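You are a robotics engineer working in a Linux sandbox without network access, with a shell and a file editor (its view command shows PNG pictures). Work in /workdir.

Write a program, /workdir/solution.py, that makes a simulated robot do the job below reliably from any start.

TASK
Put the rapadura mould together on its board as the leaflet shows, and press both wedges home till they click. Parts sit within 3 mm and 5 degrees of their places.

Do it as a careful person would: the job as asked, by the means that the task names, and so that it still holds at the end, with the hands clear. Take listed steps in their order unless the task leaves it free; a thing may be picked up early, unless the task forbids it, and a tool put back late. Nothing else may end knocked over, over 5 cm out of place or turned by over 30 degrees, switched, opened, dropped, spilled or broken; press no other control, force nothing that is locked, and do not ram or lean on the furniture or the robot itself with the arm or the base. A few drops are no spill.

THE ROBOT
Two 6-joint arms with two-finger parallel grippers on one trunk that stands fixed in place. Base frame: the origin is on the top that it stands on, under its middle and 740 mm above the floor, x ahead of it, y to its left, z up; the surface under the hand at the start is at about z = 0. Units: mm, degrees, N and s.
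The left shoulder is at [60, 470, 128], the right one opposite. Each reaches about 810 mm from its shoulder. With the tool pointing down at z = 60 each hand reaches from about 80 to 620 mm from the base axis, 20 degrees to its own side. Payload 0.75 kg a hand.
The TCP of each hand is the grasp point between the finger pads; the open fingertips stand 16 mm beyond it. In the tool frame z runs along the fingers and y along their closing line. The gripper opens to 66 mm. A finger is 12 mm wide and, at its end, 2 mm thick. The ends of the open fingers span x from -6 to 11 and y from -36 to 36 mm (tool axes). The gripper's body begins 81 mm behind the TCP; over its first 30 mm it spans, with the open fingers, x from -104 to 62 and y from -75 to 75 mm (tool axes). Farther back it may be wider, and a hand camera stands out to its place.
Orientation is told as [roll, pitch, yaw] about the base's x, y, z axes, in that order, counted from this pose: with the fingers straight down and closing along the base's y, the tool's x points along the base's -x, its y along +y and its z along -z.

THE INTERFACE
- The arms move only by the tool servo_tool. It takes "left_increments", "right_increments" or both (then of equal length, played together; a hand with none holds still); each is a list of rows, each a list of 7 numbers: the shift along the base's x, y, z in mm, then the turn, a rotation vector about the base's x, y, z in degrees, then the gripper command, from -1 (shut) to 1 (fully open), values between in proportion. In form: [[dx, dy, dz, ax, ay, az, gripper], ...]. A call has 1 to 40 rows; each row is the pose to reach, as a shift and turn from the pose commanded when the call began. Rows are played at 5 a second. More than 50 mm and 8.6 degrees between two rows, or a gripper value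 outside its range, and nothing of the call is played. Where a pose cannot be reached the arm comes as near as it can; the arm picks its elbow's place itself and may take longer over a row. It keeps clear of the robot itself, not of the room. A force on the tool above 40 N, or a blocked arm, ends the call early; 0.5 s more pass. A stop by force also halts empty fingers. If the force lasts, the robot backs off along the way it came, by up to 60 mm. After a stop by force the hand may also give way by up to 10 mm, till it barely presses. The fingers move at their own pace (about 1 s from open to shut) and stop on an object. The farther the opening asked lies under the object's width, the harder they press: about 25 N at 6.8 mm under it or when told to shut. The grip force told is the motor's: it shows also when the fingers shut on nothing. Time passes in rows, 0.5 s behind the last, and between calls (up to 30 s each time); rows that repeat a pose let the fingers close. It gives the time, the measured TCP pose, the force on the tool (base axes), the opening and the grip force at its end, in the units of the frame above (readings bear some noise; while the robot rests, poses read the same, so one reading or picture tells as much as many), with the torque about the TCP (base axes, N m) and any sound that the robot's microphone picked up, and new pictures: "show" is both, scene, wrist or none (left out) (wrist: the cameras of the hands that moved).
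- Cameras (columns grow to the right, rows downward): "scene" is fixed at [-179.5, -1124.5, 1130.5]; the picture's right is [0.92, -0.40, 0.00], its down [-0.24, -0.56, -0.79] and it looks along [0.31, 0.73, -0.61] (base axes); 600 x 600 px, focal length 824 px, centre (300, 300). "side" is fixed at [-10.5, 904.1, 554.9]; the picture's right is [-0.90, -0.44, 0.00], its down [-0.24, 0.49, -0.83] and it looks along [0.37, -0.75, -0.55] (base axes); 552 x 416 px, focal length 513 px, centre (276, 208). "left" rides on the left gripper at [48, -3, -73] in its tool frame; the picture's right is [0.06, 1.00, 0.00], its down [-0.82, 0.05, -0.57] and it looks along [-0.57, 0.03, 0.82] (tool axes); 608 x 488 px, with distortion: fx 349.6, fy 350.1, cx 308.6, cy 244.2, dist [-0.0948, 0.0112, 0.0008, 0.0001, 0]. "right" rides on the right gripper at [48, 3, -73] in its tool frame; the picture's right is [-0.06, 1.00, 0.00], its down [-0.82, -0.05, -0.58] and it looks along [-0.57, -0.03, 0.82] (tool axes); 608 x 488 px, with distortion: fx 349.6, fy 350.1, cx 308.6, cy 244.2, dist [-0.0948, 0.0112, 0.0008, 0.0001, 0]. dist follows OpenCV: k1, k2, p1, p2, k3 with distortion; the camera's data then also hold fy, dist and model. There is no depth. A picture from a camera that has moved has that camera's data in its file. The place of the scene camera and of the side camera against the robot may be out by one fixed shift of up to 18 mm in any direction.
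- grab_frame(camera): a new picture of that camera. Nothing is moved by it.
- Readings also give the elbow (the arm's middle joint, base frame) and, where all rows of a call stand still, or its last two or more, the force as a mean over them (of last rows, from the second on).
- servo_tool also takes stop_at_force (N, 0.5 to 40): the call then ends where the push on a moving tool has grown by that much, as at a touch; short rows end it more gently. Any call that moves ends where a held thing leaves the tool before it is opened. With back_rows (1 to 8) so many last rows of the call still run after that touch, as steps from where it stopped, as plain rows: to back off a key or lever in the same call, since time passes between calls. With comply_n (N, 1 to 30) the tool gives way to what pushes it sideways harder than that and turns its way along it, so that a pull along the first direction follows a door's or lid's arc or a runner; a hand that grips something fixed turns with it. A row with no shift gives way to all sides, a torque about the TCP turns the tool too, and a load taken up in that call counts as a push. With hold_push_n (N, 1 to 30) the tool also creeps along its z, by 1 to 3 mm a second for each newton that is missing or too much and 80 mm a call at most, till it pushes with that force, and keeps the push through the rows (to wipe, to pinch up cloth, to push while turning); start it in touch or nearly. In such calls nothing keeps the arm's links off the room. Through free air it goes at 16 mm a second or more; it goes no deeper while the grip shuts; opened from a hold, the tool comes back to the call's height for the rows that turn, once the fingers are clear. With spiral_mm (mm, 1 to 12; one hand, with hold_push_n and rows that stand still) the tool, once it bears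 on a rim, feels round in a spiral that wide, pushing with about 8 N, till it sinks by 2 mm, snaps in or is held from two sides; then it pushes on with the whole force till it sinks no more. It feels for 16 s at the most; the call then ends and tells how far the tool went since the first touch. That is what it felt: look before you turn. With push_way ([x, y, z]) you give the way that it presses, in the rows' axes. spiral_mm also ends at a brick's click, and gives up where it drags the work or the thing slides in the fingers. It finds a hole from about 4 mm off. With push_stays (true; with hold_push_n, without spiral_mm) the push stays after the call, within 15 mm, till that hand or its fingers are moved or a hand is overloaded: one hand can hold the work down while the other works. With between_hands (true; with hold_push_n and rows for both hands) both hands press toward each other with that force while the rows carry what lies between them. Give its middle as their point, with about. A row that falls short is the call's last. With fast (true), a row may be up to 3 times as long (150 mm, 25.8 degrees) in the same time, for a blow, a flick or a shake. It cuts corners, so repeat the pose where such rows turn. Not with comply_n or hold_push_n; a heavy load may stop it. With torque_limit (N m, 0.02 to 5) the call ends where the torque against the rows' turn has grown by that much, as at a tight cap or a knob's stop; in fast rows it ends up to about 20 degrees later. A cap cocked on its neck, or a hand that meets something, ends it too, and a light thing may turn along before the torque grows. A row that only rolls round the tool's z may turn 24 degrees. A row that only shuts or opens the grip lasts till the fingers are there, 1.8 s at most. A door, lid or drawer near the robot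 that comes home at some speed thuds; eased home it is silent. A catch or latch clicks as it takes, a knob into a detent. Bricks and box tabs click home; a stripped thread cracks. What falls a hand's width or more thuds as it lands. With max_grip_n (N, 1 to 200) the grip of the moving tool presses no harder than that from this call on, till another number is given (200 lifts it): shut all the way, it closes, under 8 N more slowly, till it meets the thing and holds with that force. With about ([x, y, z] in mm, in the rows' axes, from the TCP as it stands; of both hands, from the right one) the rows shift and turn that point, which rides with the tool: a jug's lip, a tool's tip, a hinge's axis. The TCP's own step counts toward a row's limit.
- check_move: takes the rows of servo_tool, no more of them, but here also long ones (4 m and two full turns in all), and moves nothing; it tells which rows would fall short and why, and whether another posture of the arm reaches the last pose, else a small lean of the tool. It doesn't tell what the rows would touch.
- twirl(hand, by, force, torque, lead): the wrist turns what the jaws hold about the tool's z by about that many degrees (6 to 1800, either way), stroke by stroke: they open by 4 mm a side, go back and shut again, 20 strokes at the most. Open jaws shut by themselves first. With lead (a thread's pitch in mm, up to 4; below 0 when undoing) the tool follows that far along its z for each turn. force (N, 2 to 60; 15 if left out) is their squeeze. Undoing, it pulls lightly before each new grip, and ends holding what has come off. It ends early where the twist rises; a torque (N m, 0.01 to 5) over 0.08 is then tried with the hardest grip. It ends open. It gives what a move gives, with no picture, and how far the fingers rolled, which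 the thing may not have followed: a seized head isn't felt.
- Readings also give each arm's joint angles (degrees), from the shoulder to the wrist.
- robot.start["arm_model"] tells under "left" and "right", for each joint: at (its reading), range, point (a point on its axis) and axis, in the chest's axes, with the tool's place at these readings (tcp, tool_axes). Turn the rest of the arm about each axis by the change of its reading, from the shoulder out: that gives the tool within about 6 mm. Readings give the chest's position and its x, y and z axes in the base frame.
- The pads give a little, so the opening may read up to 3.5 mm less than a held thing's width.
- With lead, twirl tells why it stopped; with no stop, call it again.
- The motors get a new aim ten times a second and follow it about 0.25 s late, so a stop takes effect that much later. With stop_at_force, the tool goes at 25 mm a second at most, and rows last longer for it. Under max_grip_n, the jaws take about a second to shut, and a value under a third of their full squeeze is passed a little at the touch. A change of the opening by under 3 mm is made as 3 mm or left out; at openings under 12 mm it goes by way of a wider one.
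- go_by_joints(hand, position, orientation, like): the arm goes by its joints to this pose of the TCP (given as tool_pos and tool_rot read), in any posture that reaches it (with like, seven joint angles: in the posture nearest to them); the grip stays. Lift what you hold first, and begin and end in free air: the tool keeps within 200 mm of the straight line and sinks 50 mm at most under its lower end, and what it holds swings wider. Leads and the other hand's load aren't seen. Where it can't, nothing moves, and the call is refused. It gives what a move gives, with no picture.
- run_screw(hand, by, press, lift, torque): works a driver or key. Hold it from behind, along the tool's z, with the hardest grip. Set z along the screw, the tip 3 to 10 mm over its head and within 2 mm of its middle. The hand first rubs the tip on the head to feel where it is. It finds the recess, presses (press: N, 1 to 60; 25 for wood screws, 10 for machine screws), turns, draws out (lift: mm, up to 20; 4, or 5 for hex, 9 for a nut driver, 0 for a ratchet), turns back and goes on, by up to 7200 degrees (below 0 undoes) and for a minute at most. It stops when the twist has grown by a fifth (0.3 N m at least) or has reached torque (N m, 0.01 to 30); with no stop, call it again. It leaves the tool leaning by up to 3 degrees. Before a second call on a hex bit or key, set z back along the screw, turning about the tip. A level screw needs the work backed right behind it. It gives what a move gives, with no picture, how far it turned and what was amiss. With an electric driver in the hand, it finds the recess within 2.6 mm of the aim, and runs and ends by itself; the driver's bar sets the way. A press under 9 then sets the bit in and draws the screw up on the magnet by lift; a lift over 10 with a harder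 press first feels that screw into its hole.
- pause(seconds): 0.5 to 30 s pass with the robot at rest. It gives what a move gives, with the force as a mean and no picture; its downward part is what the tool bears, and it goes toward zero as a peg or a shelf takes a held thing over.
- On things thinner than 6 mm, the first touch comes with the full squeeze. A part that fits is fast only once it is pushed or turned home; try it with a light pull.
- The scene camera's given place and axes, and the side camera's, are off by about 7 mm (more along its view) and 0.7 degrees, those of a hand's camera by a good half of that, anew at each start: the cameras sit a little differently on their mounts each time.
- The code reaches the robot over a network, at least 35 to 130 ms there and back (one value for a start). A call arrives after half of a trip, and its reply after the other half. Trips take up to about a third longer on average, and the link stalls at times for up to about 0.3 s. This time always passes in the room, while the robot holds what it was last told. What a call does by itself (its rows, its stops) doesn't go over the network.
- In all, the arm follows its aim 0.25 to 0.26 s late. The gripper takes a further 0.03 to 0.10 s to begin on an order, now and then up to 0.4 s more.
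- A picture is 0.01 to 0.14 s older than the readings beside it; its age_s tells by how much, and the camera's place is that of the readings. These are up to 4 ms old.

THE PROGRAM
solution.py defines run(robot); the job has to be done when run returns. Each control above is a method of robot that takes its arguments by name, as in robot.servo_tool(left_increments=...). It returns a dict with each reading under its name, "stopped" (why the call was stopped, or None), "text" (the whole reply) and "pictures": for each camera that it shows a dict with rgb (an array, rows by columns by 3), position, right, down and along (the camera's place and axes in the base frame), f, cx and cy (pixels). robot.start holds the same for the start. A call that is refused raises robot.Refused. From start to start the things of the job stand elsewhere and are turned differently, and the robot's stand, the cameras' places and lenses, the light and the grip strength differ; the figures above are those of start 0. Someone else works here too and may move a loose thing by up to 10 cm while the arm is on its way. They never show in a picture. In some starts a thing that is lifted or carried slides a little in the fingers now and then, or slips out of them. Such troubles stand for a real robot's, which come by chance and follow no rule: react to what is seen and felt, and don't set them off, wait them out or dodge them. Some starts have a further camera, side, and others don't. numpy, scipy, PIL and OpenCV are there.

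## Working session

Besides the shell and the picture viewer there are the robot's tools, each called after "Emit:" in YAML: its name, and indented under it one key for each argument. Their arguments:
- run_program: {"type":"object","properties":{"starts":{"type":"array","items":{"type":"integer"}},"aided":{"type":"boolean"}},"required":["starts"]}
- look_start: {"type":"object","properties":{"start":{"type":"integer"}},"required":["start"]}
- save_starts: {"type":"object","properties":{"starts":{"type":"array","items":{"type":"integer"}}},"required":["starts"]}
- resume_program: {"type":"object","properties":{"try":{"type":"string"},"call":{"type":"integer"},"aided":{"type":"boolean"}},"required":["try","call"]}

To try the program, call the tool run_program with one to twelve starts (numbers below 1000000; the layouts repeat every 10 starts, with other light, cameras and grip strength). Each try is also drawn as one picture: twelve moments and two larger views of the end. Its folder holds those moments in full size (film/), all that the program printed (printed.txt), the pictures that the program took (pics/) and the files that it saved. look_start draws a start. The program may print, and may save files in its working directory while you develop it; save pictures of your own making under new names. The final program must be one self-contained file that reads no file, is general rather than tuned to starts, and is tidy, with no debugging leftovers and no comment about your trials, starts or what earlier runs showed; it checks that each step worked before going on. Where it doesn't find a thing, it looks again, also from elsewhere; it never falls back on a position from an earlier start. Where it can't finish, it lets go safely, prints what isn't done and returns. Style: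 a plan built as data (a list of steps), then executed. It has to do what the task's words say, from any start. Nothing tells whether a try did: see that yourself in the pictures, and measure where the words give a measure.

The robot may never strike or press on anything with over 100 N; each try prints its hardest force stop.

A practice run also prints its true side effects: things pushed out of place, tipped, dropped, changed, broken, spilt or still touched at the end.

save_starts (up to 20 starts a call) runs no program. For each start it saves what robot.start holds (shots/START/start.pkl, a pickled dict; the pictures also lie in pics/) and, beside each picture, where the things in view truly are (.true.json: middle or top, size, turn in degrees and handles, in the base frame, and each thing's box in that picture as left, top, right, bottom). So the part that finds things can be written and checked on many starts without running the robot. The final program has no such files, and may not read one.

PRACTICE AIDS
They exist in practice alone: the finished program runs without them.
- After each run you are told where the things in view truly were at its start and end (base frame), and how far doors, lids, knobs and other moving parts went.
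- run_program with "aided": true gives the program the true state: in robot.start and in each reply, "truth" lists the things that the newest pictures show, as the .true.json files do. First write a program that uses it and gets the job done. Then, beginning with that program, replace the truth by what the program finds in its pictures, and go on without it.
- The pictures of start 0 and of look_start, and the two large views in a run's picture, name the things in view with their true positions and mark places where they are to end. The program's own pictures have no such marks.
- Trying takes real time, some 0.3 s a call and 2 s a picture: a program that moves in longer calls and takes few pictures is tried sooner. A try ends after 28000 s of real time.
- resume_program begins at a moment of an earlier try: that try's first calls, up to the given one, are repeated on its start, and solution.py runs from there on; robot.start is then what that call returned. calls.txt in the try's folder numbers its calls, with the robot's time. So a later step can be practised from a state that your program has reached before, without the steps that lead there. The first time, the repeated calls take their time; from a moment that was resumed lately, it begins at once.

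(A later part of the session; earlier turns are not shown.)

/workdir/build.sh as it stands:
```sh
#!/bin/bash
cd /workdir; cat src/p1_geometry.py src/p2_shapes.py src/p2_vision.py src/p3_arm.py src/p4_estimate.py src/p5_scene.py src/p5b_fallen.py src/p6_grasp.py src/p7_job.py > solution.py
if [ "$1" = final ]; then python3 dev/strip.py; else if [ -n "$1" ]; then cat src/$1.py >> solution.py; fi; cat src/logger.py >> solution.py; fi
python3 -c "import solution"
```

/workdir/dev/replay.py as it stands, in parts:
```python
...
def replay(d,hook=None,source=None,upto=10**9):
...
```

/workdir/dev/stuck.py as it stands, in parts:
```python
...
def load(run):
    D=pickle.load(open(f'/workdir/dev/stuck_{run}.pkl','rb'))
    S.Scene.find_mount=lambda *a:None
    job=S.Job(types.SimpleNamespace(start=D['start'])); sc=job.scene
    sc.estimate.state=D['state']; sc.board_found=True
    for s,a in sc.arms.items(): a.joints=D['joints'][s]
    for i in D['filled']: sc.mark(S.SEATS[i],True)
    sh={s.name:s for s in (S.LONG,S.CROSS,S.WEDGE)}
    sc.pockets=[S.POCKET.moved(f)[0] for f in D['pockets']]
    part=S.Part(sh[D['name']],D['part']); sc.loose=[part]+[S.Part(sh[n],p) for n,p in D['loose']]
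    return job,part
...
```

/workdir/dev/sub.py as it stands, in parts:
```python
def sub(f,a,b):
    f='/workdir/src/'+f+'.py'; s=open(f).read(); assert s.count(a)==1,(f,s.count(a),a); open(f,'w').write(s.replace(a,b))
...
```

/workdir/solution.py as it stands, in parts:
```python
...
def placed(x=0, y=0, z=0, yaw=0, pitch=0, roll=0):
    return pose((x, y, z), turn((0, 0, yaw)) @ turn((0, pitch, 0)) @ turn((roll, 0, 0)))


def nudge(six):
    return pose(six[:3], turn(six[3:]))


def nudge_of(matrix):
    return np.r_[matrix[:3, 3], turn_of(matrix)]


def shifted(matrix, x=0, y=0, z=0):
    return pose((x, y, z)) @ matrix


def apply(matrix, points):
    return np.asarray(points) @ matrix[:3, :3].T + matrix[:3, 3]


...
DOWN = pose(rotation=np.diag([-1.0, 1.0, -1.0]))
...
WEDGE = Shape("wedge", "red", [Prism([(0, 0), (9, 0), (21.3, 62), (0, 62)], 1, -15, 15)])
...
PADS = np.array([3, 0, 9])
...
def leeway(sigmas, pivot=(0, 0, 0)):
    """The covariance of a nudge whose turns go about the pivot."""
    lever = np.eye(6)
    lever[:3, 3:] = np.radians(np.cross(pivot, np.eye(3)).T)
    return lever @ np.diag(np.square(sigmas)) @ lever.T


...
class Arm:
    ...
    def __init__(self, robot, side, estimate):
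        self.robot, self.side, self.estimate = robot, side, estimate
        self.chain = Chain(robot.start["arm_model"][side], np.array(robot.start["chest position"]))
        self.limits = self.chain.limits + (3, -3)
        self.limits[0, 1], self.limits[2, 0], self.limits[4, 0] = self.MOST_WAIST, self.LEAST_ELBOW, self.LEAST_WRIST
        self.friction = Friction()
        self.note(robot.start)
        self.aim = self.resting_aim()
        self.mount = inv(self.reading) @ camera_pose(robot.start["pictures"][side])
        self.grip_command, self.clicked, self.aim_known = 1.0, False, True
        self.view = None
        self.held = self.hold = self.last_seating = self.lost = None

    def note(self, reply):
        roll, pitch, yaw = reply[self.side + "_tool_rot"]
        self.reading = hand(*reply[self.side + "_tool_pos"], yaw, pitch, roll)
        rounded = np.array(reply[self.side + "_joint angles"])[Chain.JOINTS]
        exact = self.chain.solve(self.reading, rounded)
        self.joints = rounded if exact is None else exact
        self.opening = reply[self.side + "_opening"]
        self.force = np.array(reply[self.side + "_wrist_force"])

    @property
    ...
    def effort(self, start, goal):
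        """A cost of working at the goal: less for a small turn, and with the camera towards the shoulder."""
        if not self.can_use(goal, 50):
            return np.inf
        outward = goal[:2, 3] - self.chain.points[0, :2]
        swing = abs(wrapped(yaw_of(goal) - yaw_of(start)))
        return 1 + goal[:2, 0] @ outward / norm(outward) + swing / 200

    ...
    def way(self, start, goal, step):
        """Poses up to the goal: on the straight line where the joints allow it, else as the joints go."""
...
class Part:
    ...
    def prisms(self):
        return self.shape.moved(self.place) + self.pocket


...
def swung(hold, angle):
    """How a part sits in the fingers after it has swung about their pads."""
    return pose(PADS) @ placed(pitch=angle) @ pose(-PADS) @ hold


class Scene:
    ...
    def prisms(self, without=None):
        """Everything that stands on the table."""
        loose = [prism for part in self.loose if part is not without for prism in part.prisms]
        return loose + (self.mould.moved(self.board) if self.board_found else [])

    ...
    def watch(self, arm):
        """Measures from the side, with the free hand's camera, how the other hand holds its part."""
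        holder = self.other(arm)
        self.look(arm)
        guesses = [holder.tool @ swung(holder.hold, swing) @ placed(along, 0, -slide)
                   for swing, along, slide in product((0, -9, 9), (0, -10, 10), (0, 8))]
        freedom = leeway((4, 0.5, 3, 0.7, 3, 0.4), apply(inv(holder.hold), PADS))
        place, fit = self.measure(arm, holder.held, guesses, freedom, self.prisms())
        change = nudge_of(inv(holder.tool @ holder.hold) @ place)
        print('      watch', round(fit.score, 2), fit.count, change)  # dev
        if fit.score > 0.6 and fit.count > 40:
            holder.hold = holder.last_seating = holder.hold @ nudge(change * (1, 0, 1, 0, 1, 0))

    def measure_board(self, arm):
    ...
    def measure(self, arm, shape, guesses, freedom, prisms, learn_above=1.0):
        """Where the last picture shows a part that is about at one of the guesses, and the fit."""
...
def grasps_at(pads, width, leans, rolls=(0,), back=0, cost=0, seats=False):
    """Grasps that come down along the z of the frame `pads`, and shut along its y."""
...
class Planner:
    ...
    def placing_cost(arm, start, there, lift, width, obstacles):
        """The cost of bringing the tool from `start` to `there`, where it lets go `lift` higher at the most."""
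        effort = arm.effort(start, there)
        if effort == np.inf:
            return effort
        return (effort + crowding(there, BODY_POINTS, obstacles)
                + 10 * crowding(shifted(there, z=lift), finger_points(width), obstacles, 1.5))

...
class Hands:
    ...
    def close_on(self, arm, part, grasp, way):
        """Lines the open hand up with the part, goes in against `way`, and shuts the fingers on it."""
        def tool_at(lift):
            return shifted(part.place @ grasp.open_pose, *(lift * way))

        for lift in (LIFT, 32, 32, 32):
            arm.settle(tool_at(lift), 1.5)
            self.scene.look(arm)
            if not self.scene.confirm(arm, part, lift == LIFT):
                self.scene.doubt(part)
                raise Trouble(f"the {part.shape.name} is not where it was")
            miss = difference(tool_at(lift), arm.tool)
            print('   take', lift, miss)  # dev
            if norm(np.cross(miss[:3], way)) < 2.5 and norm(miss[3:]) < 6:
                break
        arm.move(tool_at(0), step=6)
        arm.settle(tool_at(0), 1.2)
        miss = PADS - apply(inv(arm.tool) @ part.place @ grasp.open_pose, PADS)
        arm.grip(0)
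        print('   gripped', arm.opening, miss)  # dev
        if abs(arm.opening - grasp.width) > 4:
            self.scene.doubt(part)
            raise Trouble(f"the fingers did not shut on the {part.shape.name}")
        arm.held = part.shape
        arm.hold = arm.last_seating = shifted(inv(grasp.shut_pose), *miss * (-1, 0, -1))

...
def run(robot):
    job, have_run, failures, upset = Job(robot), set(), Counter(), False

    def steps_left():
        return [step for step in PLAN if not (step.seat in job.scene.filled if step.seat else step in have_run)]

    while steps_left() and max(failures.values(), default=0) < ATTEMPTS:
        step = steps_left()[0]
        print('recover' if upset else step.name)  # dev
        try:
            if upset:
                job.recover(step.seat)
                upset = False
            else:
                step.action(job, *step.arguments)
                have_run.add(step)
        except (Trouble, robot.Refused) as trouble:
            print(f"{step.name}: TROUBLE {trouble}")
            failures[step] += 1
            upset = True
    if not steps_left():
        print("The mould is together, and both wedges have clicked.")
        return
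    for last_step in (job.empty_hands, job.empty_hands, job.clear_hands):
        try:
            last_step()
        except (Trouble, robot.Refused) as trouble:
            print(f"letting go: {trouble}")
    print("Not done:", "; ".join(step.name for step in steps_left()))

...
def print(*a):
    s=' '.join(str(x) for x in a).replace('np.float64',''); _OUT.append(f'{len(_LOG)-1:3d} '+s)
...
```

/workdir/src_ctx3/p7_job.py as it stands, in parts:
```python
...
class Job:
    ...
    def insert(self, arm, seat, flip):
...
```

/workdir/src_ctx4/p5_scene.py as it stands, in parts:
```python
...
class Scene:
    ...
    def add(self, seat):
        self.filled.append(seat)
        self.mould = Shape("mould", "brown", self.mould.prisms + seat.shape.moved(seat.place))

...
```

```bash
cd /workdir && cat dev/replay.py dev/sub.py && sed -n 1,400p runs/027_start8/out.txt | grep -n -E "^2(3[0-9]|4[0-9]|5[0-9]|6[0-9]) " | head -60
```

```text
"""Replays a logged run through its own solution.py; hook(S) may patch the module first."""
from lib import *
import types,tempfile
class Out(Exception): pass
def replay(d,hook=None,source=None,upto=10**9):
    log=load_log(d); S=types.ModuleType('S'); sys.modules['S']=S
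    exec(compile(open(source or d+'/solution.py').read(),'sol','exec'),S.__dict__)
    class R:
        start=log[0][2]; Refused=type('Refused',(Exception,),{}); k=0
        def __getattr__(s,name):
            def call(**kw):
                R.k+=1
                if R.k>=min(len(log),upto) or log[R.k][0]!=name: raise Out(f'{R.k} {name}')
                return log[R.k][2]
            return call
    S.R=R; S.LOG=log
    if hook: hook(S)
    here=os.getcwd(); os.chdir(tempfile.mkdtemp())
    try: S.run(R())
    finally: os.chdir(here)
    return S
def sub(f,a,b):
    f='/workdir/src/'+f+'.py'; s=open(f).read(); assert s.count(a)==1,(f,s.count(a),a); open(f,'w').write(s.replace(a,b))
def cut(f,a,b,new):
    """replace from marker a up to (not including) marker b"""
    f='/workdir/src/'+f+'.py'; s=open(f).read(); assert s.count(a)==1,(f,s.count(a),a); i=s.index(a); j=s.index(b,i+1) if b else len(s); open(f,'w').write(s[:i]+new+s[j:])
90:235    take 45 [-4.7 11.   1.5  0.3 -0.7  0.2]
91:238    take 32 [ 0.7 -0.2 -0.6  0.3 -0.3 -0. ]
92:243    gripped 10.8 [-0.5  0.8  0.1]
93:247       still 0.52 slid 0.59 [ 0.   0.3 -1.4 -0.1 -0.4 -0.2]
94:247       still 0.59 slid 0.68 [ 10.7   0.3 -25.9   0.1 -19.8  -0.1]
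95:249       watch 0.25 143 [-10.8  -0.2  -0.7  -0.1  -1.    0.1]
96:253    settle 35.39247189058681 [-30.3 -17.1  -1.7   0.2  -0.1  -4.2] [-0.8 -1.   0.3]
97:253 lay cross slat 3 into its notches: TROUBLE something is in the way of the left hand
98:253 recover
```

```bash
cd /workdir && ./build.sh final && wc -l solution.py && awk 'length>120{print FILENAME": "FNR": "length}' solution.py; python3 -m pyflakes solution.py 2>&1 | head; python3 -m pycodestyle --max-line-length=120 solution.py 2>&1 | head
```

```text
1919 solution.py
solution.py: 1246: 123
solution.py: 1361: 123
solution.py: 1362: 123
solution.py: 1402: 122
solution.py: 1751: 121
python3.13: No module named pyflakes
python3.13: No module named pycodestyle
```

```bash
cd /workdir && for n in 1246 1361 1362 1402 1751; do sed -n "${n}p" solution.py; done
cat > dev/unused.py <<'EOF'
import ast,re,collections
src=open('/workdir/solution.py').read(); t=ast.parse(src)
words=collections.Counter(re.findall(r'[A-Za-z_]\w*',src))
defs=set()
for n in ast.walk(t):
    if isinstance(n,(ast.FunctionDef,ast.ClassDef)): defs.add(n.name)
    if isinstance(n,ast.Name) and isinstance(n.ctx,ast.Store): defs.add(n.id)
    if isinstance(n,ast.Attribute) and isinstance(n.ctx,ast.Store): defs.add(n.attr)
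    if isinstance(n,ast.alias): defs.add(n.asname or n.name)
    if isinstance(n,ast.arg): defs.add(n.arg)
print('once:',[d for d in defs if words[d]<2])
for f in ast.walk(t):
    if isinstance(f,ast.FunctionDef):
        st={n.id for n in ast.walk(f) if isinstance(n,ast.Name) and isinstance(n.ctx,ast.Store)}|{a.arg for a in f.args.args}
        ld={n.id for n in ast.walk(f) if isinstance(n,ast.Name) and isinstance(n.ctx,ast.Load)}
        u=st-ld-{'_','self'}
        if u: print(f.name,u)
attr_st={n.attr for n in ast.walk(t) if isinstance(n,ast.Attribute) and isinstance(n.ctx,ast.Store)}
attr_ld={n.attr for n in ast.walk(t) if isinstance(n,ast.Attribute) and isinstance(n.ctx,ast.Load)}
print('attrs never read',attr_st-attr_ld)
meth={f.name for c in ast.walk(t) if isinstance(c,ast.ClassDef) for f in c.body if isinstance(f,ast.FunctionDef)}
print('methods never used',meth-attr_ld)
EOF
python3 dev/unused.py
```

```text
            yield from grasps_at(middle @ placed(pitch=pitch), WEDGE.size[1], (0, 15, -15), (0, 10, -10), back=4.5, cost=1)
        return min(((cost + arm.effort(arm.tool, tool) + (arm is not first) if cost < self.HOPELESS else np.inf, arm, tool)
                    for arm in self.scene.arms.values() for cost, tool in zip(costs, tools)), key=lambda choice: choice[0])
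        ends = {grasp: grasp.cost + min(self.placing_cost(arm, DOWN, goal @ grasp.shut_pose, lift, grasp.width, obstacles)
        """Takes up a part that lies awkwardly, and hands it on till the arm holds it right. False if there is no way."""
once: ['force']
attrs never read {'force'}
methods never used {'__init__'}
```

```bash
cd /workdir/dev && cat > /tmp/ed.py <<'EOF'
import sys; sys.path.insert(0,'/workdir/dev')
from sub import sub
sub('p3_arm','''reply[self.side + "_wrist_force"])\n''','''reply[self.side + "_wrist_force"])  # dev\n''')
sub('p3_arm','self.held = self.hold = self.last_seating = self.lost = None','self.held = self.hold = self.first_seating = self.last_seating = self.lost = None')
sub('p7_job','arm.hold = arm.last_seating = shifted(inv(grasp.shut_pose), *miss * (-1, 0, -1))','arm.hold = arm.first_seating = arm.last_seating = shifted(inv(grasp.shut_pose), *miss * (-1, 0, -1))')
sub('p5_scene','''        guesses = [holder.tool @ swung(holder.hold, swing) @ placed(along, 0, -slide)
                   for swing, along, slide in product((0, -9, 9), (0, -10, 10), (0, 8))]
        freedom = leeway((4, 0.5, 3, 0.7, 3, 0.4), apply(inv(holder.hold), PADS))
        place, fit = self.measure(arm, holder.held, guesses, freedom, self.prisms())
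        change = nudge_of(inv(holder.tool @ holder.hold) @ place)
        print('      watch', round(fit.score, 2), fit.count, change)  # dev
        if fit.score > 0.6 and fit.count > 40:
            holder.hold = holder.last_seating = holder.hold @ nudge(change * (1, 0, 1, 0, 1, 0))
''','''        for hold in (holder.hold, holder.first_seating):
            guesses = [holder.tool @ swung(hold, swing) @ placed(along, 0, -slide)
                       for swing, along, slide in product((0, -9, 9), (0, -10, 10), (0, 8))]
            freedom = leeway((4, 0.5, 3, 0.7, 3, 0.4), apply(inv(hold), PADS))
            place, fit = self.measure(arm, holder.held, guesses, freedom, self.prisms())
            change = nudge_of(inv(holder.tool @ hold) @ place)
            print('      watch', round(fit.score, 2), fit.count, change)  # dev
            if fit.score > 0.6 and fit.count > 40:
                holder.hold = holder.last_seating = hold @ nudge(change * (1, 0, 1, 0, 1, 0))
                break
''')
sub('p6_grasp','''            yield from grasps_at(middle @ placed(pitch=pitch), WEDGE.size[1], (0, 15, -15), (0, 10, -10), back=4.5, cost=1)
''','''            yield from grasps_at(middle @ placed(pitch=pitch), WEDGE.size[1], (0, 15, -15), (0, 10, -10),
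                                 back=4.5, cost=1)
''')
sub('p6_grasp','''        return min(((cost + arm.effort(arm.tool, tool) + (arm is not first) if cost < self.HOPELESS else np.inf, arm, tool)
                    for arm in self.scene.arms.values() for cost, tool in zip(costs, tools)), key=lambda choice: choice[0])
''','''        choices = [(cost + arm.effort(arm.tool, tool) + (arm is not first), arm, tool)
                   for arm in self.scene.arms.values() for cost, tool in zip(costs, tools) if cost < self.HOPELESS]
        return min(choices, key=lambda choice: choice[0], default=(np.inf, None, None))
''')
sub('p6_grasp','''        ends = {grasp: grasp.cost + min(self.placing_cost(arm, DOWN, goal @ grasp.shut_pose, lift, grasp.width, obstacles)
                                        for goal in goals) for grasp in all_grasps if grasp.seats and not grasp.roll}
''','''        ends = {grasp: grasp.cost + min(self.placing_cost(arm, DOWN, goal @ grasp.shut_pose, lift, grasp.width,
                                                          obstacles) for goal in goals)
                for grasp in all_grasps if grasp.seats and not grasp.roll}
''')
sub('p7_job','"""Takes up a part that lies awkwardly, and hands it on till the arm holds it right. False if there is no way."""','"""Takes up a part that lies awkwardly, and hands it on till the arm holds it right. False if it cannot."""')
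EOF
python3 /tmp/ed.py && cd .. && ./build.sh && cp solution.py /tmp/new_sol.py && cd dev && cat > /tmp/rp.py <<'EOF'
import sys; sys.path.insert(0,'/workdir/dev')
from replay import *
src=open('/workdir/runs/027_start8/solution.py').read()
new=open('/tmp/new_sol.py').read()
# keep the harness of that run
i=src.index('    print("Not done:"'); j=new.index('    print("Not done:"')
open('/tmp/mix.py','w').write(new[:j]+src[i:])
S=replay('/workdir/runs/027_start8',source='/tmp/mix.py',upto=252)
print('\n'.join(S._OUT[-14:]))
EOF
timeout 550 python3 /tmp/rp.py 2>&1 | tail -30
```

```text
221    peck  0 [-1.6  1.1 10.2  0.7  1.3 -0.1] [-2.2  2.6  0.8] 12.3
222    down 9.0 [-1.   0.1  6.6  0.1  0.3  0. ] [ 8.2 -6.6 -1. ]
229      in seat 0.93 162 [-0.4  0.   0.2 -0.5  0.8 -0.1]
229 lay cross slat 3 into its notches
229   chose [ 396.3 -160.2   18. ] [ 34.6  -0.   34.1  43.5  -0.  174.7] 9.6
235    take 45 [-4.7 11.   1.5  0.3 -0.7  0.2]
238    take 32 [ 0.7 -0.2 -0.6  0.3 -0.3 -0. ]
243    gripped 10.8 [-0.5  0.8  0.1]
247       still 0.52 slid 0.59 [ 0.   0.3 -1.4 -0.1 -0.4 -0.2]
247       still 0.59 slid 0.68 [ 10.7   0.3 -25.9   0.1 -19.8  -0.1]
249       watch 0.25 143 [-10.8  -0.2  -0.7  -0.1  -1.    0.1]
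249       watch 0.74 145 [-9.9 -0.2 -2.5 -0.1 -0.7 -0. ]
251 Traceback (most recent call last):
  File "sol", line 2000, in run
  File "sol", line 1955, in run
  File "sol", line 1934, in run
  File "sol", line 1858, in fill
  File "sol", line 1660, in ease_in
  File "sol", line 1638, in line_up
  File "sol", line 706, in settle
  File "sol", line 682, in move
  File "sol", line 678, in go
  File "sol", line 618, in follow
  File "sol", line 627, in send
  File "sol", line 1983, in call
  File "/workdir/dev/replay.py", line 13, in call
    if R.k>=min(len(log),upto) or log[R.k][0]!=name: raise Out(f'{R.k} {name}')
                                                     ^^^^^^^^^^^^^^^^^^^^^^^^^^
replay.Out: 252 servo_tool
```

```bash
cd /workdir && ./build.sh final && python3 dev/unused.py && awk 'length>120{print FILENAME": "FNR": "length}' solution.py; grep -n "print(\|# dev\|open(\|pickle\|truth" solution.py; wc -l solution.py
```

```text
once: []
attrs never read set()
methods never used {'__init__'}
1912:            print(f"{step.name}: {trouble}")
1916:        print("The mould is together, and both wedges have clicked.")
1922:            print(f"letting go: {trouble}")
1923:    print("Not done:", "; ".join(step.name for step in steps_left()))
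1923 solution.py
```

Emit:
run_program:
  starts: [100,101,102,103,104,105,106,107,108,109]

```text
start 100: the program ran to its end; ended at 528 s after 360 calls; force stops 0; side effects: none; picture: runs/028_start100/film.png
truly, at the start (base frame, mm): long slat middle [391.0, 372.0, 21.0], turned -13.0 degrees; long slat middle [352.0, 455.0, 21.0], turned -6.0 degrees; long slat middle [444.0, 538.0, 21.0], turned 13.0 degrees; cross slat middle [191.0, -52.0, 18.0], turned -72.0 degrees; cross slat middle [281.0, -154.0, 18.0], turned -94.0 degrees; cross slat middle [357.0, -166.0, 18.0], turned -92.0 degrees; cross slat middle [409.0, -197.0, 18.0], turned -102.0 degrees; wedge middle [493.0, -91.0, 37.0], turned -86.0 degrees; wedge middle [497.0, -145.0, 37.0], turned -86.0 degrees; wedge holder middle [495.0, -112.0, 11.0], turned -86.0 degrees; leaflet middle [687.0, 148.0, 133.0], turned -86.0 degrees
truly, at the end (base frame, mm): long slat middle [436.0, 150.0, 46.0], turned -90.0 degrees; long slat middle [370.0, 150.0, 46.0], turned -90.0 degrees; long slat middle [304.0, 151.0, 46.0], turned -90.0 degrees; cross slat middle [371.0, 46.0, 48.0], turned 0.0 degrees; cross slat middle [370.0, 185.0, 48.0], turned 180.0 degrees; cross slat middle [370.0, 116.0, 48.0], turned 0.0 degrees; cross slat middle [369.0, 256.0, 48.0], turned 180.0 degrees; wedge middle [337.0, 27.0, 61.0], turned -90.0 degrees; wedge middle [403.0, 27.0, 61.0], turned -90.0 degrees; wedge holder middle [495.0, -112.0, 11.0], turned -86.0 degrees
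The mould is together, and both wedges have clicked.

start 101: the program ran to its end; ended at 776 s after 508 calls; force stops 0; side effects: none; picture: runs/028_start101/film.png
truly, at the start (base frame, mm): long slat middle [348.0, 397.0, 21.0], turned 1.0 degrees; long slat middle [351.0, 469.0, 21.0], turned 1.0 degrees; long slat middle [453.0, 532.0, 21.0], turned -6.0 degrees; cross slat middle [172.0, -160.0, 18.0], turned -122.0 degrees; cross slat middle [311.0, -138.0, 18.0], turned -108.0 degrees; cross slat middle [403.0, -197.0, 18.0], turned -91.0 degrees; cross slat middle [434.0, -160.0, 18.0], turned -90.0 degrees; wedge middle [502.0, -146.0, 37.0], turned -61.0 degrees; wedge middle [528.0, -194.0, 37.0], turned -61.0 degrees; wedge holder middle [512.0, -165.0, 11.0], turned -61.0 degrees; leaflet middle [665.0, 135.0, 133.0], turned -87.0 degrees
truly, at the end (base frame, mm): long slat middle [436.0, 150.0, 46.0], turned 90.0 degrees; long slat middle [370.0, 150.0, 46.0], turned -90.0 degrees; long slat middle [304.0, 150.0, 46.0], turned 90.0 degrees; cross slat middle [370.0, 185.0, 48.0], turned 180.0 degrees; cross slat middle [370.0, 115.0, 48.0], turned 180.0 degrees; cross slat middle [371.0, 45.0, 48.0], turned 0.0 degrees; cross slat middle [370.0, 256.0, 48.0], turned 180.0 degrees; wedge middle [403.0, 27.0, 61.0], turned -90.0 degrees; wedge middle [337.0, 27.0, 61.0], turned -90.0 degrees; wedge holder middle [512.0, -165.0, 11.0], turned -61.0 degrees
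stand long slat 1 in its groove: the long slat has slipped out of the fingers
stand long slat 3 in its groove: the long slat is not where it was
The mould is together, and both wedges have clicked.

start 102: the program ran to its end; ended at 942 s after 572 calls; force stops 0; side effects: none; picture: runs/028_start102/film.png
truly, at the start (base frame, mm): long slat middle [341.0, 362.0, 21.0], turned 3.0 degrees; long slat middle [455.0, 434.0, 21.0], turned -13.0 degrees; long slat middle [402.0, 539.0, 21.0], turned -9.0 degrees; cross slat middle [165.0, -191.0, 18.0], turned -91.0 degrees; cross slat middle [253.0, -165.0, 18.0], turned -103.0 degrees; cross slat middle [316.0, -138.0, 18.0], turned -87.0 degrees; cross slat middle [429.0, -132.0, 18.0], turned -81.0 degrees; wedge middle [507.0, -131.0, 37.0], turned -94.0 degrees; wedge middle [503.0, -185.0, 37.0], turned -94.0 degrees; leaflet middle [620.0, 141.0, 133.0], turned -93.0 degrees; wedge holder middle [505.0, -153.0, 11.0], turned -94.0 degrees
truly, at the end (base frame, mm): long slat middle [320.0, 150.0, 46.0], turned 90.0 degrees; long slat middle [254.0, 149.0, 46.0], turned 90.0 degrees; long slat middle [386.0, 150.0, 46.0], turned -90.0 degrees; cross slat middle [320.0, 255.0, 48.0], turned 180.0 degrees; cross slat middle [320.0, 115.0, 48.0], turned -180.0 degrees; cross slat middle [319.0, 185.0, 48.0], turned 0.0 degrees; cross slat middle [319.0, 44.0, 48.0], turned 0.0 degrees; wedge middle [353.0, 27.0, 61.0], turned -90.0 degrees; wedge middle [287.0, 27.0, 61.0], turned -90.0 degrees; wedge holder middle [506.0, -152.0, 11.0], turned -94.0 degrees; rapadura block middle [658.0, -385.0, 51.0], turned -82.0 degrees
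stand long slat 1 in its groove: the long slat has slipped out of the fingers
stand long slat 3 in its groove: the long slat is not where it was
lay cross slat 3 into its notches: the cross slat does not go into its seat
The mould is together, and both wedges have clicked.

start 103: the program ran to its end; ended at 539 s after 357 calls; force stops 0; side effects: none; picture: runs/028_start103/film.png
truly, at the start (base frame, mm): long slat middle [328.0, 348.0, 21.0], turned -1.0 degrees; long slat middle [459.0, 423.0, 21.0], turned 8.0 degrees; long slat middle [437.0, 539.0, 21.0], turned 10.0 degrees; cross slat middle [211.0, -189.0, 18.0], turned -114.0 degrees; cross slat middle [337.0, -159.0, 18.0], turned -80.0 degrees; cross slat middle [409.0, -191.0, 18.0], turned -91.0 degrees; cross slat middle [461.0, -138.0, 18.0], turned -87.0 degrees; wedge middle [520.0, -37.0, 37.0], turned -99.0 degrees; wedge middle [512.0, -90.0, 37.0], turned -99.0 degrees; wedge holder middle [517.0, -58.0, 11.0], turned -99.0 degrees; leaflet middle [694.0, 76.0, 133.0], turned -95.0 degrees
truly, at the end (base frame, mm): long slat middle [304.0, 150.0, 46.0], turned 90.0 degrees; long slat middle [436.0, 150.0, 46.0], turned -90.0 degrees; long slat middle [370.0, 150.0, 46.0], turned -90.0 degrees; cross slat middle [370.0, 115.0, 48.0], turned 180.0 degrees; cross slat middle [371.0, 185.0, 48.0], turned 0.0 degrees; cross slat middle [371.0, 256.0, 48.0], turned -180.0 degrees; cross slat middle [370.0, 46.0, 48.0], turned 0.0 degrees; wedge middle [403.0, 27.0, 61.0], turned -90.0 degrees; wedge middle [337.0, 27.0, 61.0], turned -90.0 degrees
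The mould is together, and both wedges have clicked.

start 104: the program ran to its end; ended at 1824 s after 687 calls; force stops 0; side effects: none; picture: runs/028_start104/film.png
truly, at the start (base frame, mm): long slat middle [328.0, 357.0, 21.0], turned 5.0 degrees; long slat middle [376.0, 453.0, 21.0], turned 2.0 degrees; long slat middle [341.0, 543.0, 21.0], turned 11.0 degrees; cross slat middle [98.0, -71.0, 18.0], turned -92.0 degrees; cross slat middle [168.0, -96.0, 18.0], turned -71.0 degrees; cross slat middle [272.0, -154.0, 18.0], turned -85.0 degrees; cross slat middle [392.0, -194.0, 18.0], turned -72.0 degrees; wedge middle [471.0, -8.0, 37.0], turned -108.0 degrees; wedge middle [454.0, -59.0, 37.0], turned -108.0 degrees; wedge holder middle [465.0, -28.0, 11.0], turned -108.0 degrees; leaflet middle [638.0, 197.0, 133.0], turned -93.0 degrees
truly, at the end (base frame, mm): long slat middle [385.0, 151.0, 46.0], turned 90.0 degrees; long slat middle [319.0, 151.0, 46.0], turned -90.0 degrees; long slat middle [253.0, 151.0, 46.0], turned -90.0 degrees; cross slat middle [98.0, -71.0, 18.0], turned -92.0 degrees; cross slat middle [168.0, -96.0, 18.0], turned -71.0 degrees; cross slat middle [319.0, 186.0, 48.0], turned 180.0 degrees; cross slat middle [290.0, -57.0, 6.0], turned -4.0 degrees; wedge middle [471.0, -8.0, 37.0], turned -108.0 degrees; wedge middle [454.0, -59.0, 37.0], turned -108.0 degrees; rapadura block middle [658.0, -385.0, 51.0], turned -82.0 degrees
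lay cross slat 2 into its notches: the cross slat has slipped out of the fingers
lay cross slat 2 into its notches: the cross slat has slipped out of the fingers
lay cross slat 2 into its notches: no cross slat can be taken
lay cross slat 2 into its notches: no cross slat can be taken
lay cross slat 2 into its notches: no cross slat can be taken
lay cross slat 2 into its notches: no cross slat can be taken
Not done: lay cross slat 2 into its notches; lay cross slat 3 into its notches; lay cross slat 4 into its notches; press wedge 1 home; press wedge 2 home; clear the hands

start 105: the program ran to its end; ended at 550 s after 359 calls; force stops 0; side effects: none; picture: runs/028_start105/film.png
truly, at the start (base frame, mm): long slat middle [322.0, 376.0, 21.0], turned -14.0 degrees; long slat middle [395.0, 465.0, 21.0], turned -1.0 degrees; long slat middle [392.0, 523.0, 21.0], turned -2.0 degrees; cross slat middle [113.0, -142.0, 18.0], turned -90.0 degrees; cross slat middle [191.0, -143.0, 18.0], turned -83.0 degrees; cross slat middle [242.0, -133.0, 18.0], turned -88.0 degrees; cross slat middle [294.0, -141.0, 18.0], turned -80.0 degrees; wedge middle [463.0, -91.0, 37.0], turned -92.0 degrees; wedge middle [461.0, -145.0, 37.0], turned -92.0 degrees; wedge holder middle [463.0, -113.0, 11.0], turned -92.0 degrees; leaflet middle [657.0, 151.0, 133.0], turned -92.0 degrees
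truly, at the end (base frame, mm): long slat middle [386.0, 151.0, 46.0], turned -90.0 degrees; long slat middle [254.0, 150.0, 46.0], turned -90.0 degrees; long slat middle [320.0, 150.0, 46.0], turned -90.0 degrees; cross slat middle [320.0, 256.0, 48.0], turned 0.0 degrees; cross slat middle [320.0, 45.0, 48.0], turned 0.0 degrees; cross slat middle [320.0, 185.0, 48.0], turned -180.0 degrees; cross slat middle [320.0, 115.0, 48.0], turned -180.0 degrees; wedge middle [287.0, 27.0, 61.0], turned -90.0 degrees; wedge middle [353.0, 27.0, 61.0], turned -90.0 degrees; wedge holder middle [463.0, -113.0, 11.0], turned -92.0 degrees; rapadura block middle [658.0, -385.0, 51.0], turned -82.0 degrees
The mould is together, and both wedges have clicked.

start 106: the program ran to its end; ended at 544 s after 357 calls; force stops 0; side effects: none; picture: runs/028_start106/film.png
truly, at the start (base frame, mm): long slat middle [354.0, 375.0, 21.0], turned 3.0 degrees; long slat middle [374.0, 442.0, 21.0], turned -1.0 degrees; long slat middle [358.0, 521.0, 21.0], turned -13.0 degrees; cross slat middle [131.0, -106.0, 18.0], turned -128.0 degrees; cross slat middle [225.0, -160.0, 18.0], turned -95.0 degrees; cross slat middle [440.0, -170.0, 18.0], turned -85.0 degrees; cross slat middle [281.0, -155.0, 18.0], turned -87.0 degrees; wedge middle [555.0, -104.0, 37.0], turned -126.0 degrees; wedge middle [524.0, -148.0, 37.0], turned -126.0 degrees; wedge holder middle [543.0, -122.0, 11.0], turned -126.0 degrees; leaflet middle [637.0, 172.0, 133.0], turned -94.0 degrees
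truly, at the end (base frame, mm): long slat middle [319.0, 151.0, 46.0], turned 90.0 degrees; long slat middle [254.0, 150.0, 46.0], turned -90.0 degrees; long slat middle [385.0, 151.0, 46.0], turned -90.0 degrees; cross slat middle [319.0, 45.0, 48.0], turned 0.0 degrees; cross slat middle [320.0, 185.0, 48.0], turned -180.0 degrees; cross slat middle [319.0, 255.0, 48.0], turned 0.0 degrees; cross slat middle [319.0, 115.0, 48.0], turned -180.0 degrees; wedge middle [353.0, 27.0, 61.0], turned -90.0 degrees; wedge middle [287.0, 27.0, 61.0], turned -90.0 degrees; rapadura block middle [658.0, -385.0, 51.0], turned -82.0 degrees
The mould is together, and both wedges have clicked.

start 107: the program ran to its end; ended at 530 s after 360 calls; force stops 0; side effects: none; picture: runs/028_start107/film.png
truly, at the start (base frame, mm): long slat middle [331.0, 375.0, 21.0], turned 0.0 degrees; long slat middle [310.0, 434.0, 21.0], turned -3.0 degrees; long slat middle [357.0, 512.0, 21.0], turned 11.0 degrees; cross slat middle [170.0, -33.0, 18.0], turned -81.0 degrees; cross slat middle [258.0, -138.0, 18.0], turned -81.0 degrees; cross slat middle [333.0, -135.0, 18.0], turned -91.0 degrees; cross slat middle [400.0, -141.0, 18.0], turned -78.0 degrees; wedge middle [488.0, -53.0, 37.0], turned -109.0 degrees; wedge middle [471.0, -104.0, 37.0], turned -109.0 degrees; leaflet middle [618.0, 242.0, 133.0], turned -94.0 degrees; rapadura block middle [658.0, -385.0, 51.0], turned -82.0 degrees; rapadura block middle [655.0, -420.0, 17.0], turned -93.0 degrees; rapadura block middle [660.0, -350.0, 17.0], turned -86.0 degrees; wedge holder middle [481.0, -73.0, 11.0], turned -109.0 degrees
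truly, at the end (base frame, mm): long slat middle [320.0, 151.0, 46.0], turned -90.0 degrees; long slat middle [386.0, 151.0, 46.0], turned -90.0 degrees; long slat middle [254.0, 151.0, 46.0], turned -90.0 degrees; cross slat middle [319.0, 256.0, 48.0], turned 0.0 degrees; cross slat middle [319.0, 186.0, 48.0], turned -180.0 degrees; cross slat middle [319.0, 116.0, 48.0], turned 180.0 degrees; cross slat middle [320.0, 46.0, 48.0], turned 0.0 degrees; wedge middle [353.0, 27.0, 61.0], turned -90.0 degrees; wedge middle [287.0, 27.0, 61.0], turned -90.0 degrees; leaflet middle [618.0, 242.0, 133.0], turned -94.0 degrees; rapadura block middle [658.0, -385.0, 51.0], turned -82.0 degrees
The mould is together, and both wedges have clicked.

start 108: the program ran to its end; ended at 683 s after 434 calls; force stops 0; side effects: none; picture: runs/028_start108/film.png
truly, at the start (base frame, mm): long slat middle [311.0, 364.0, 21.0], turned 6.0 degrees; long slat middle [341.0, 437.0, 21.0], turned 0.0 degrees; long slat middle [337.0, 478.0, 21.0], turned 3.0 degrees; cross slat middle [113.0, -137.0, 18.0], turned -103.0 degrees; cross slat middle [181.0, -157.0, 18.0], turned -100.0 degrees; cross slat middle [268.0, -139.0, 18.0], turned -70.0 degrees; cross slat middle [395.0, -161.0, 18.0], turned -60.0 degrees; wedge middle [524.0, -97.0, 37.0], turned -91.0 degrees; wedge middle [523.0, -151.0, 37.0], turned -91.0 degrees; wedge holder middle [523.0, -118.0, 11.0], turned -91.0 degrees; leaflet middle [622.0, 192.0, 133.0], turned -91.0 degrees
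truly, at the end (base frame, mm): long slat middle [386.0, 150.0, 46.0], turned 90.0 degrees; long slat middle [320.0, 150.0, 46.0], turned -90.0 degrees; long slat middle [254.0, 150.0, 46.0], turned -90.0 degrees; cross slat middle [320.0, 256.0, 48.0], turned -180.0 degrees; cross slat middle [320.0, 115.0, 48.0], turned -180.0 degrees; cross slat middle [320.0, 185.0, 48.0], turned 0.0 degrees; cross slat middle [320.0, 46.0, 48.0], turned 0.0 degrees; wedge middle [353.0, 27.0, 61.0], turned -91.0 degrees; wedge middle [287.0, 27.0, 61.0], turned -90.0 degrees; rapadura block middle [658.0, -385.0, 51.0], turned -82.0 degrees; wedge holder middle [524.0, -117.0, 11.0], turned -91.0 degrees
stand long slat 1 in its groove: the long slat does not go into its seat
The mould is together, and both wedges have clicked.

start 109: the program ran to its end; ended at 603 s after 399 calls; force stops 0; side effects: none; picture: runs/028_start109/film.png
truly, at the start (base frame, mm): long slat middle [345.0, 361.0, 21.0], turned -4.0 degrees; long slat middle [309.0, 433.0, 21.0], turned -11.0 degrees; long slat middle [400.0, 531.0, 21.0], turned -3.0 degrees; cross slat middle [127.0, -67.0, 18.0], turned -72.0 degrees; cross slat middle [253.0, -155.0, 18.0], turned -88.0 degrees; cross slat middle [212.0, -152.0, 18.0], turned -88.0 degrees; cross slat middle [468.0, -107.0, 18.0], turned -110.0 degrees; wedge middle [550.0, -64.0, 37.0], turned -83.0 degrees; wedge middle [557.0, -117.0, 37.0], turned -83.0 degrees; leaflet middle [626.0, 218.0, 133.0], turned -85.0 degrees; rapadura block middle [658.0, -385.0, 51.0], turned -82.0 degrees; rapadura block middle [655.0, -420.0, 17.0], turned -93.0 degrees; rapadura block middle [660.0, -350.0, 17.0], turned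 -86.0 degrees
truly, at the end (base frame, mm): long slat middle [320.0, 151.0, 46.0], turned -90.0 degrees; long slat middle [386.0, 151.0, 46.0], turned -90.0 degrees; long slat middle [253.0, 151.0, 46.0], turned -90.0 degrees; cross slat middle [319.0, 256.0, 48.0], turned 0.0 degrees; cross slat middle [319.0, 186.0, 48.0], turned 180.0 degrees; cross slat middle [319.0, 46.0, 48.0], turned 0.0 degrees; cross slat middle [320.0, 116.0, 48.0], turned 0.0 degrees; wedge middle [353.0, 27.0, 61.0], turned -90.0 degrees; wedge middle [287.0, 27.0, 61.0], turned -90.0 degrees; rapadura block middle [658.0, -385.0, 51.0], turned -82.0 degrees; leaflet middle [626.0, 218.0, 133.0], turned -85.0 degrees; rapadura block middle [655.0, -420.0, 17.0], turned -93.0 degrees
The mould is together, and both wedges have clicked.
```

View /workdir/runs/028_start104/film.png

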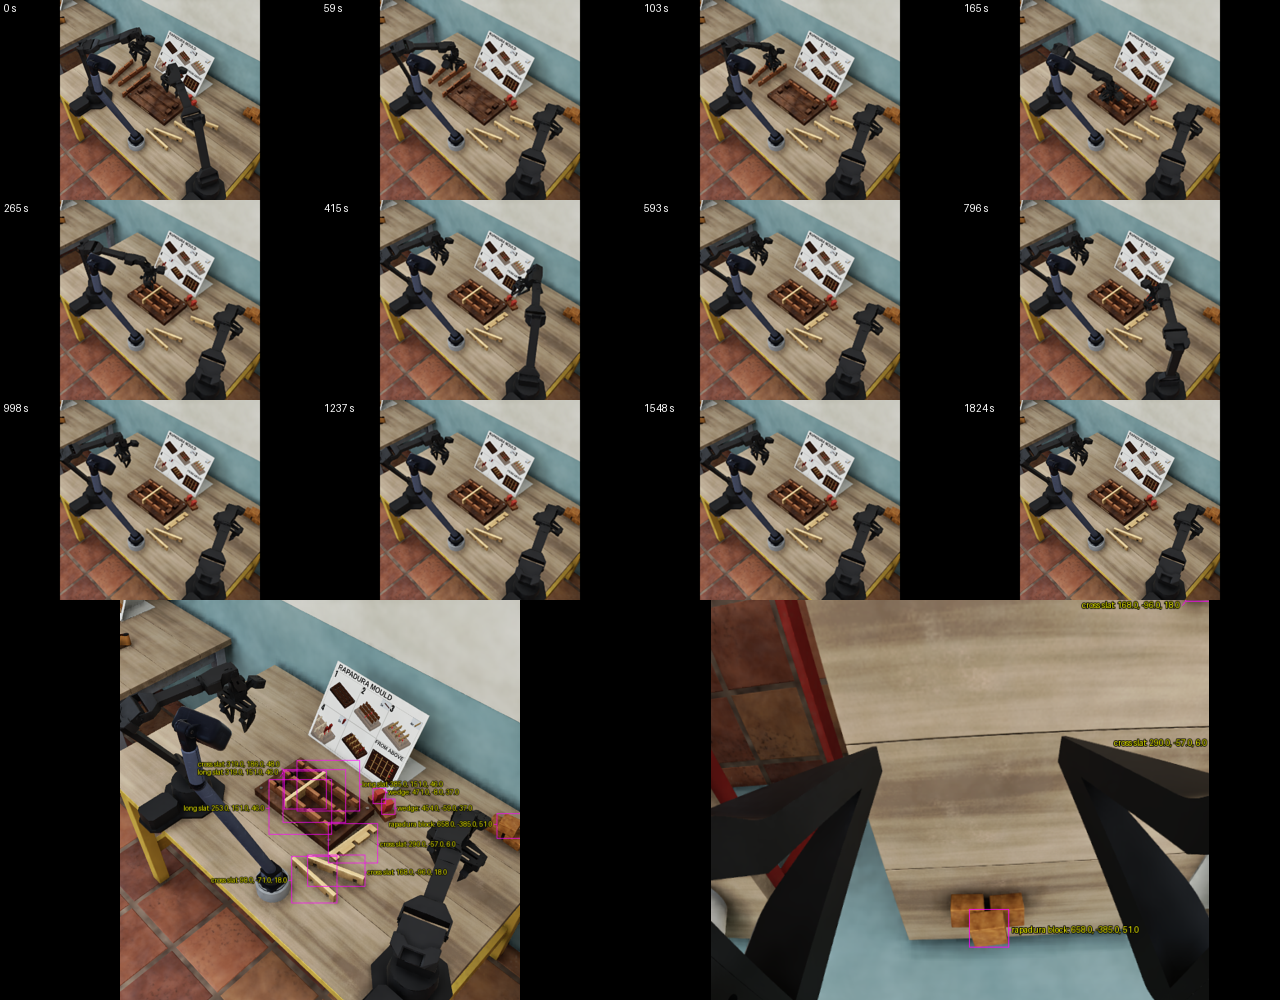

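```bash
cd /workdir && cp solution.py final_028.py && ls runs/028_start104 | head -20 && ls runs/028_start104/pics | wc -l && ./build.sh && tail -3 solution.py
```

```text
calls.txt
film
film.png
pics
printed.txt
solution.py
400
    finally:
        _pickle.dump(_LOG,open('log.pkl','wb')); _pickle.dump(_FITS,open('fits.pkl','wb')); open('out.txt','w').write('\n'.join(_OUT)+'\n')
        _bi.print('\n'.join(_OUT[-2:])[-400:])
```

Emit:
run_program:
  starts: [104,102,108]
  aided: true

```text
start 104: the program ran to its end; ended at 604 s after 414 calls; force stops 0; side effects: none; picture: runs/029_start104/film.png
truly, at the start (base frame, mm): long slat middle [328.0, 357.0, 21.0], turned 5.0 degrees; long slat middle [376.0, 453.0, 21.0], turned 2.0 degrees; long slat middle [341.0, 543.0, 21.0], turned 11.0 degrees; cross slat middle [98.0, -71.0, 18.0], turned -92.0 degrees; cross slat middle [168.0, -96.0, 18.0], turned -71.0 degrees; cross slat middle [272.0, -154.0, 18.0], turned -85.0 degrees; cross slat middle [392.0, -194.0, 18.0], turned -72.0 degrees; wedge middle [471.0, -8.0, 37.0], turned -108.0 degrees; wedge middle [454.0, -59.0, 37.0], turned -108.0 degrees; wedge holder middle [465.0, -28.0, 11.0], turned -108.0 degrees; leaflet middle [638.0, 197.0, 133.0], turned -93.0 degrees
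truly, at the end (base frame, mm): long slat middle [386.0, 150.0, 46.0], turned 90.0 degrees; long slat middle [320.0, 150.0, 46.0], turned -90.0 degrees; long slat middle [254.0, 150.0, 46.0], turned -90.0 degrees; cross slat middle [319.0, 256.0, 48.0], turned 0.0 degrees; cross slat middle [320.0, 45.0, 48.0], turned 0.0 degrees; cross slat middle [320.0, 185.0, 48.0], turned 180.0 degrees; cross slat middle [320.0, 115.0, 48.0], turned 0.0 degrees; wedge middle [353.0, 27.0, 61.0], turned -90.0 degrees; wedge middle [287.0, 27.0, 61.0], turned -90.0 degrees; rapadura block middle [658.0, -385.0, 51.0], turned -82.0 degrees
413 clear the hands
414 The mould is together, and both wedges have clicked.

start 102: the program ran to its end; ended at 532 s after 362 calls; force stops 0; side effects: none; picture: runs/029_start102/film.png
truly, at the start (base frame, mm): long slat middle [341.0, 362.0, 21.0], turned 3.0 degrees; long slat middle [455.0, 434.0, 21.0], turned -13.0 degrees; long slat middle [402.0, 539.0, 21.0], turned -9.0 degrees; cross slat middle [165.0, -191.0, 18.0], turned -91.0 degrees; cross slat middle [253.0, -165.0, 18.0], turned -103.0 degrees; cross slat middle [316.0, -138.0, 18.0], turned -87.0 degrees; cross slat middle [429.0, -132.0, 18.0], turned -81.0 degrees; wedge middle [507.0, -131.0, 37.0], turned -94.0 degrees; wedge middle [503.0, -185.0, 37.0], turned -94.0 degrees; leaflet middle [620.0, 141.0, 133.0], turned -93.0 degrees; wedge holder middle [505.0, -153.0, 11.0], turned -94.0 degrees
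truly, at the end (base frame, mm): long slat middle [254.0, 151.0, 46.0], turned 90.0 degrees; long slat middle [386.0, 151.0, 46.0], turned -90.0 degrees; long slat middle [320.0, 151.0, 46.0], turned -90.0 degrees; cross slat middle [319.0, 255.0, 48.0], turned -180.0 degrees; cross slat middle [320.0, 115.0, 48.0], turned -180.0 degrees; cross slat middle [319.0, 186.0, 48.0], turned -180.0 degrees; cross slat middle [319.0, 46.0, 48.0], turned 0.0 degrees; wedge middle [353.0, 27.0, 61.0], turned -90.0 degrees; wedge middle [287.0, 27.0, 61.0], turned -90.0 degrees; wedge holder middle [505.0, -152.0, 11.0], turned -94.0 degrees; rapadura block middle [658.0, -385.0, 51.0], turned -82.0 degrees
361 clear the hands
362 The mould is together, and both wedges have clicked.

start 108: the program ran to its end; ended at 693 s after 458 calls; force stops 0; side effects: none; picture: runs/029_start108/film.png
truly, at the start (base frame, mm): long slat middle [311.0, 364.0, 21.0], turned 6.0 degrees; long slat middle [341.0, 437.0, 21.0], turned 0.0 degrees; long slat middle [337.0, 478.0, 21.0], turned 3.0 degrees; cross slat middle [113.0, -137.0, 18.0], turned -103.0 degrees; cross slat middle [181.0, -157.0, 18.0], turned -100.0 degrees; cross slat middle [268.0, -139.0, 18.0], turned -70.0 degrees; cross slat middle [395.0, -161.0, 18.0], turned -60.0 degrees; wedge middle [524.0, -97.0, 37.0], turned -91.0 degrees; wedge middle [523.0, -151.0, 37.0], turned -91.0 degrees; wedge holder middle [523.0, -118.0, 11.0], turned -91.0 degrees; leaflet middle [622.0, 192.0, 133.0], turned -91.0 degrees
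truly, at the end (base frame, mm): long slat middle [386.0, 151.0, 46.0], turned 90.0 degrees; long slat middle [320.0, 151.0, 46.0], turned -90.0 degrees; long slat middle [254.0, 151.0, 46.0], turned -90.0 degrees; cross slat middle [319.0, 256.0, 48.0], turned 180.0 degrees; cross slat middle [320.0, 116.0, 48.0], turned -180.0 degrees; cross slat middle [320.0, 186.0, 48.0], turned 0.0 degrees; cross slat middle [319.0, 46.0, 48.0], turned 0.0 degrees; wedge middle [353.0, 27.0, 61.0], turned -91.0 degrees; wedge middle [287.0, 27.0, 61.0], turned -90.0 degrees; rapadura block middle [658.0, -385.0, 51.0], turned -82.0 degrees; wedge holder middle [523.0, -118.0, 11.0], turned -91.0 degrees
457 clear the hands
458 The mould is together, and both wedges have clicked.
```

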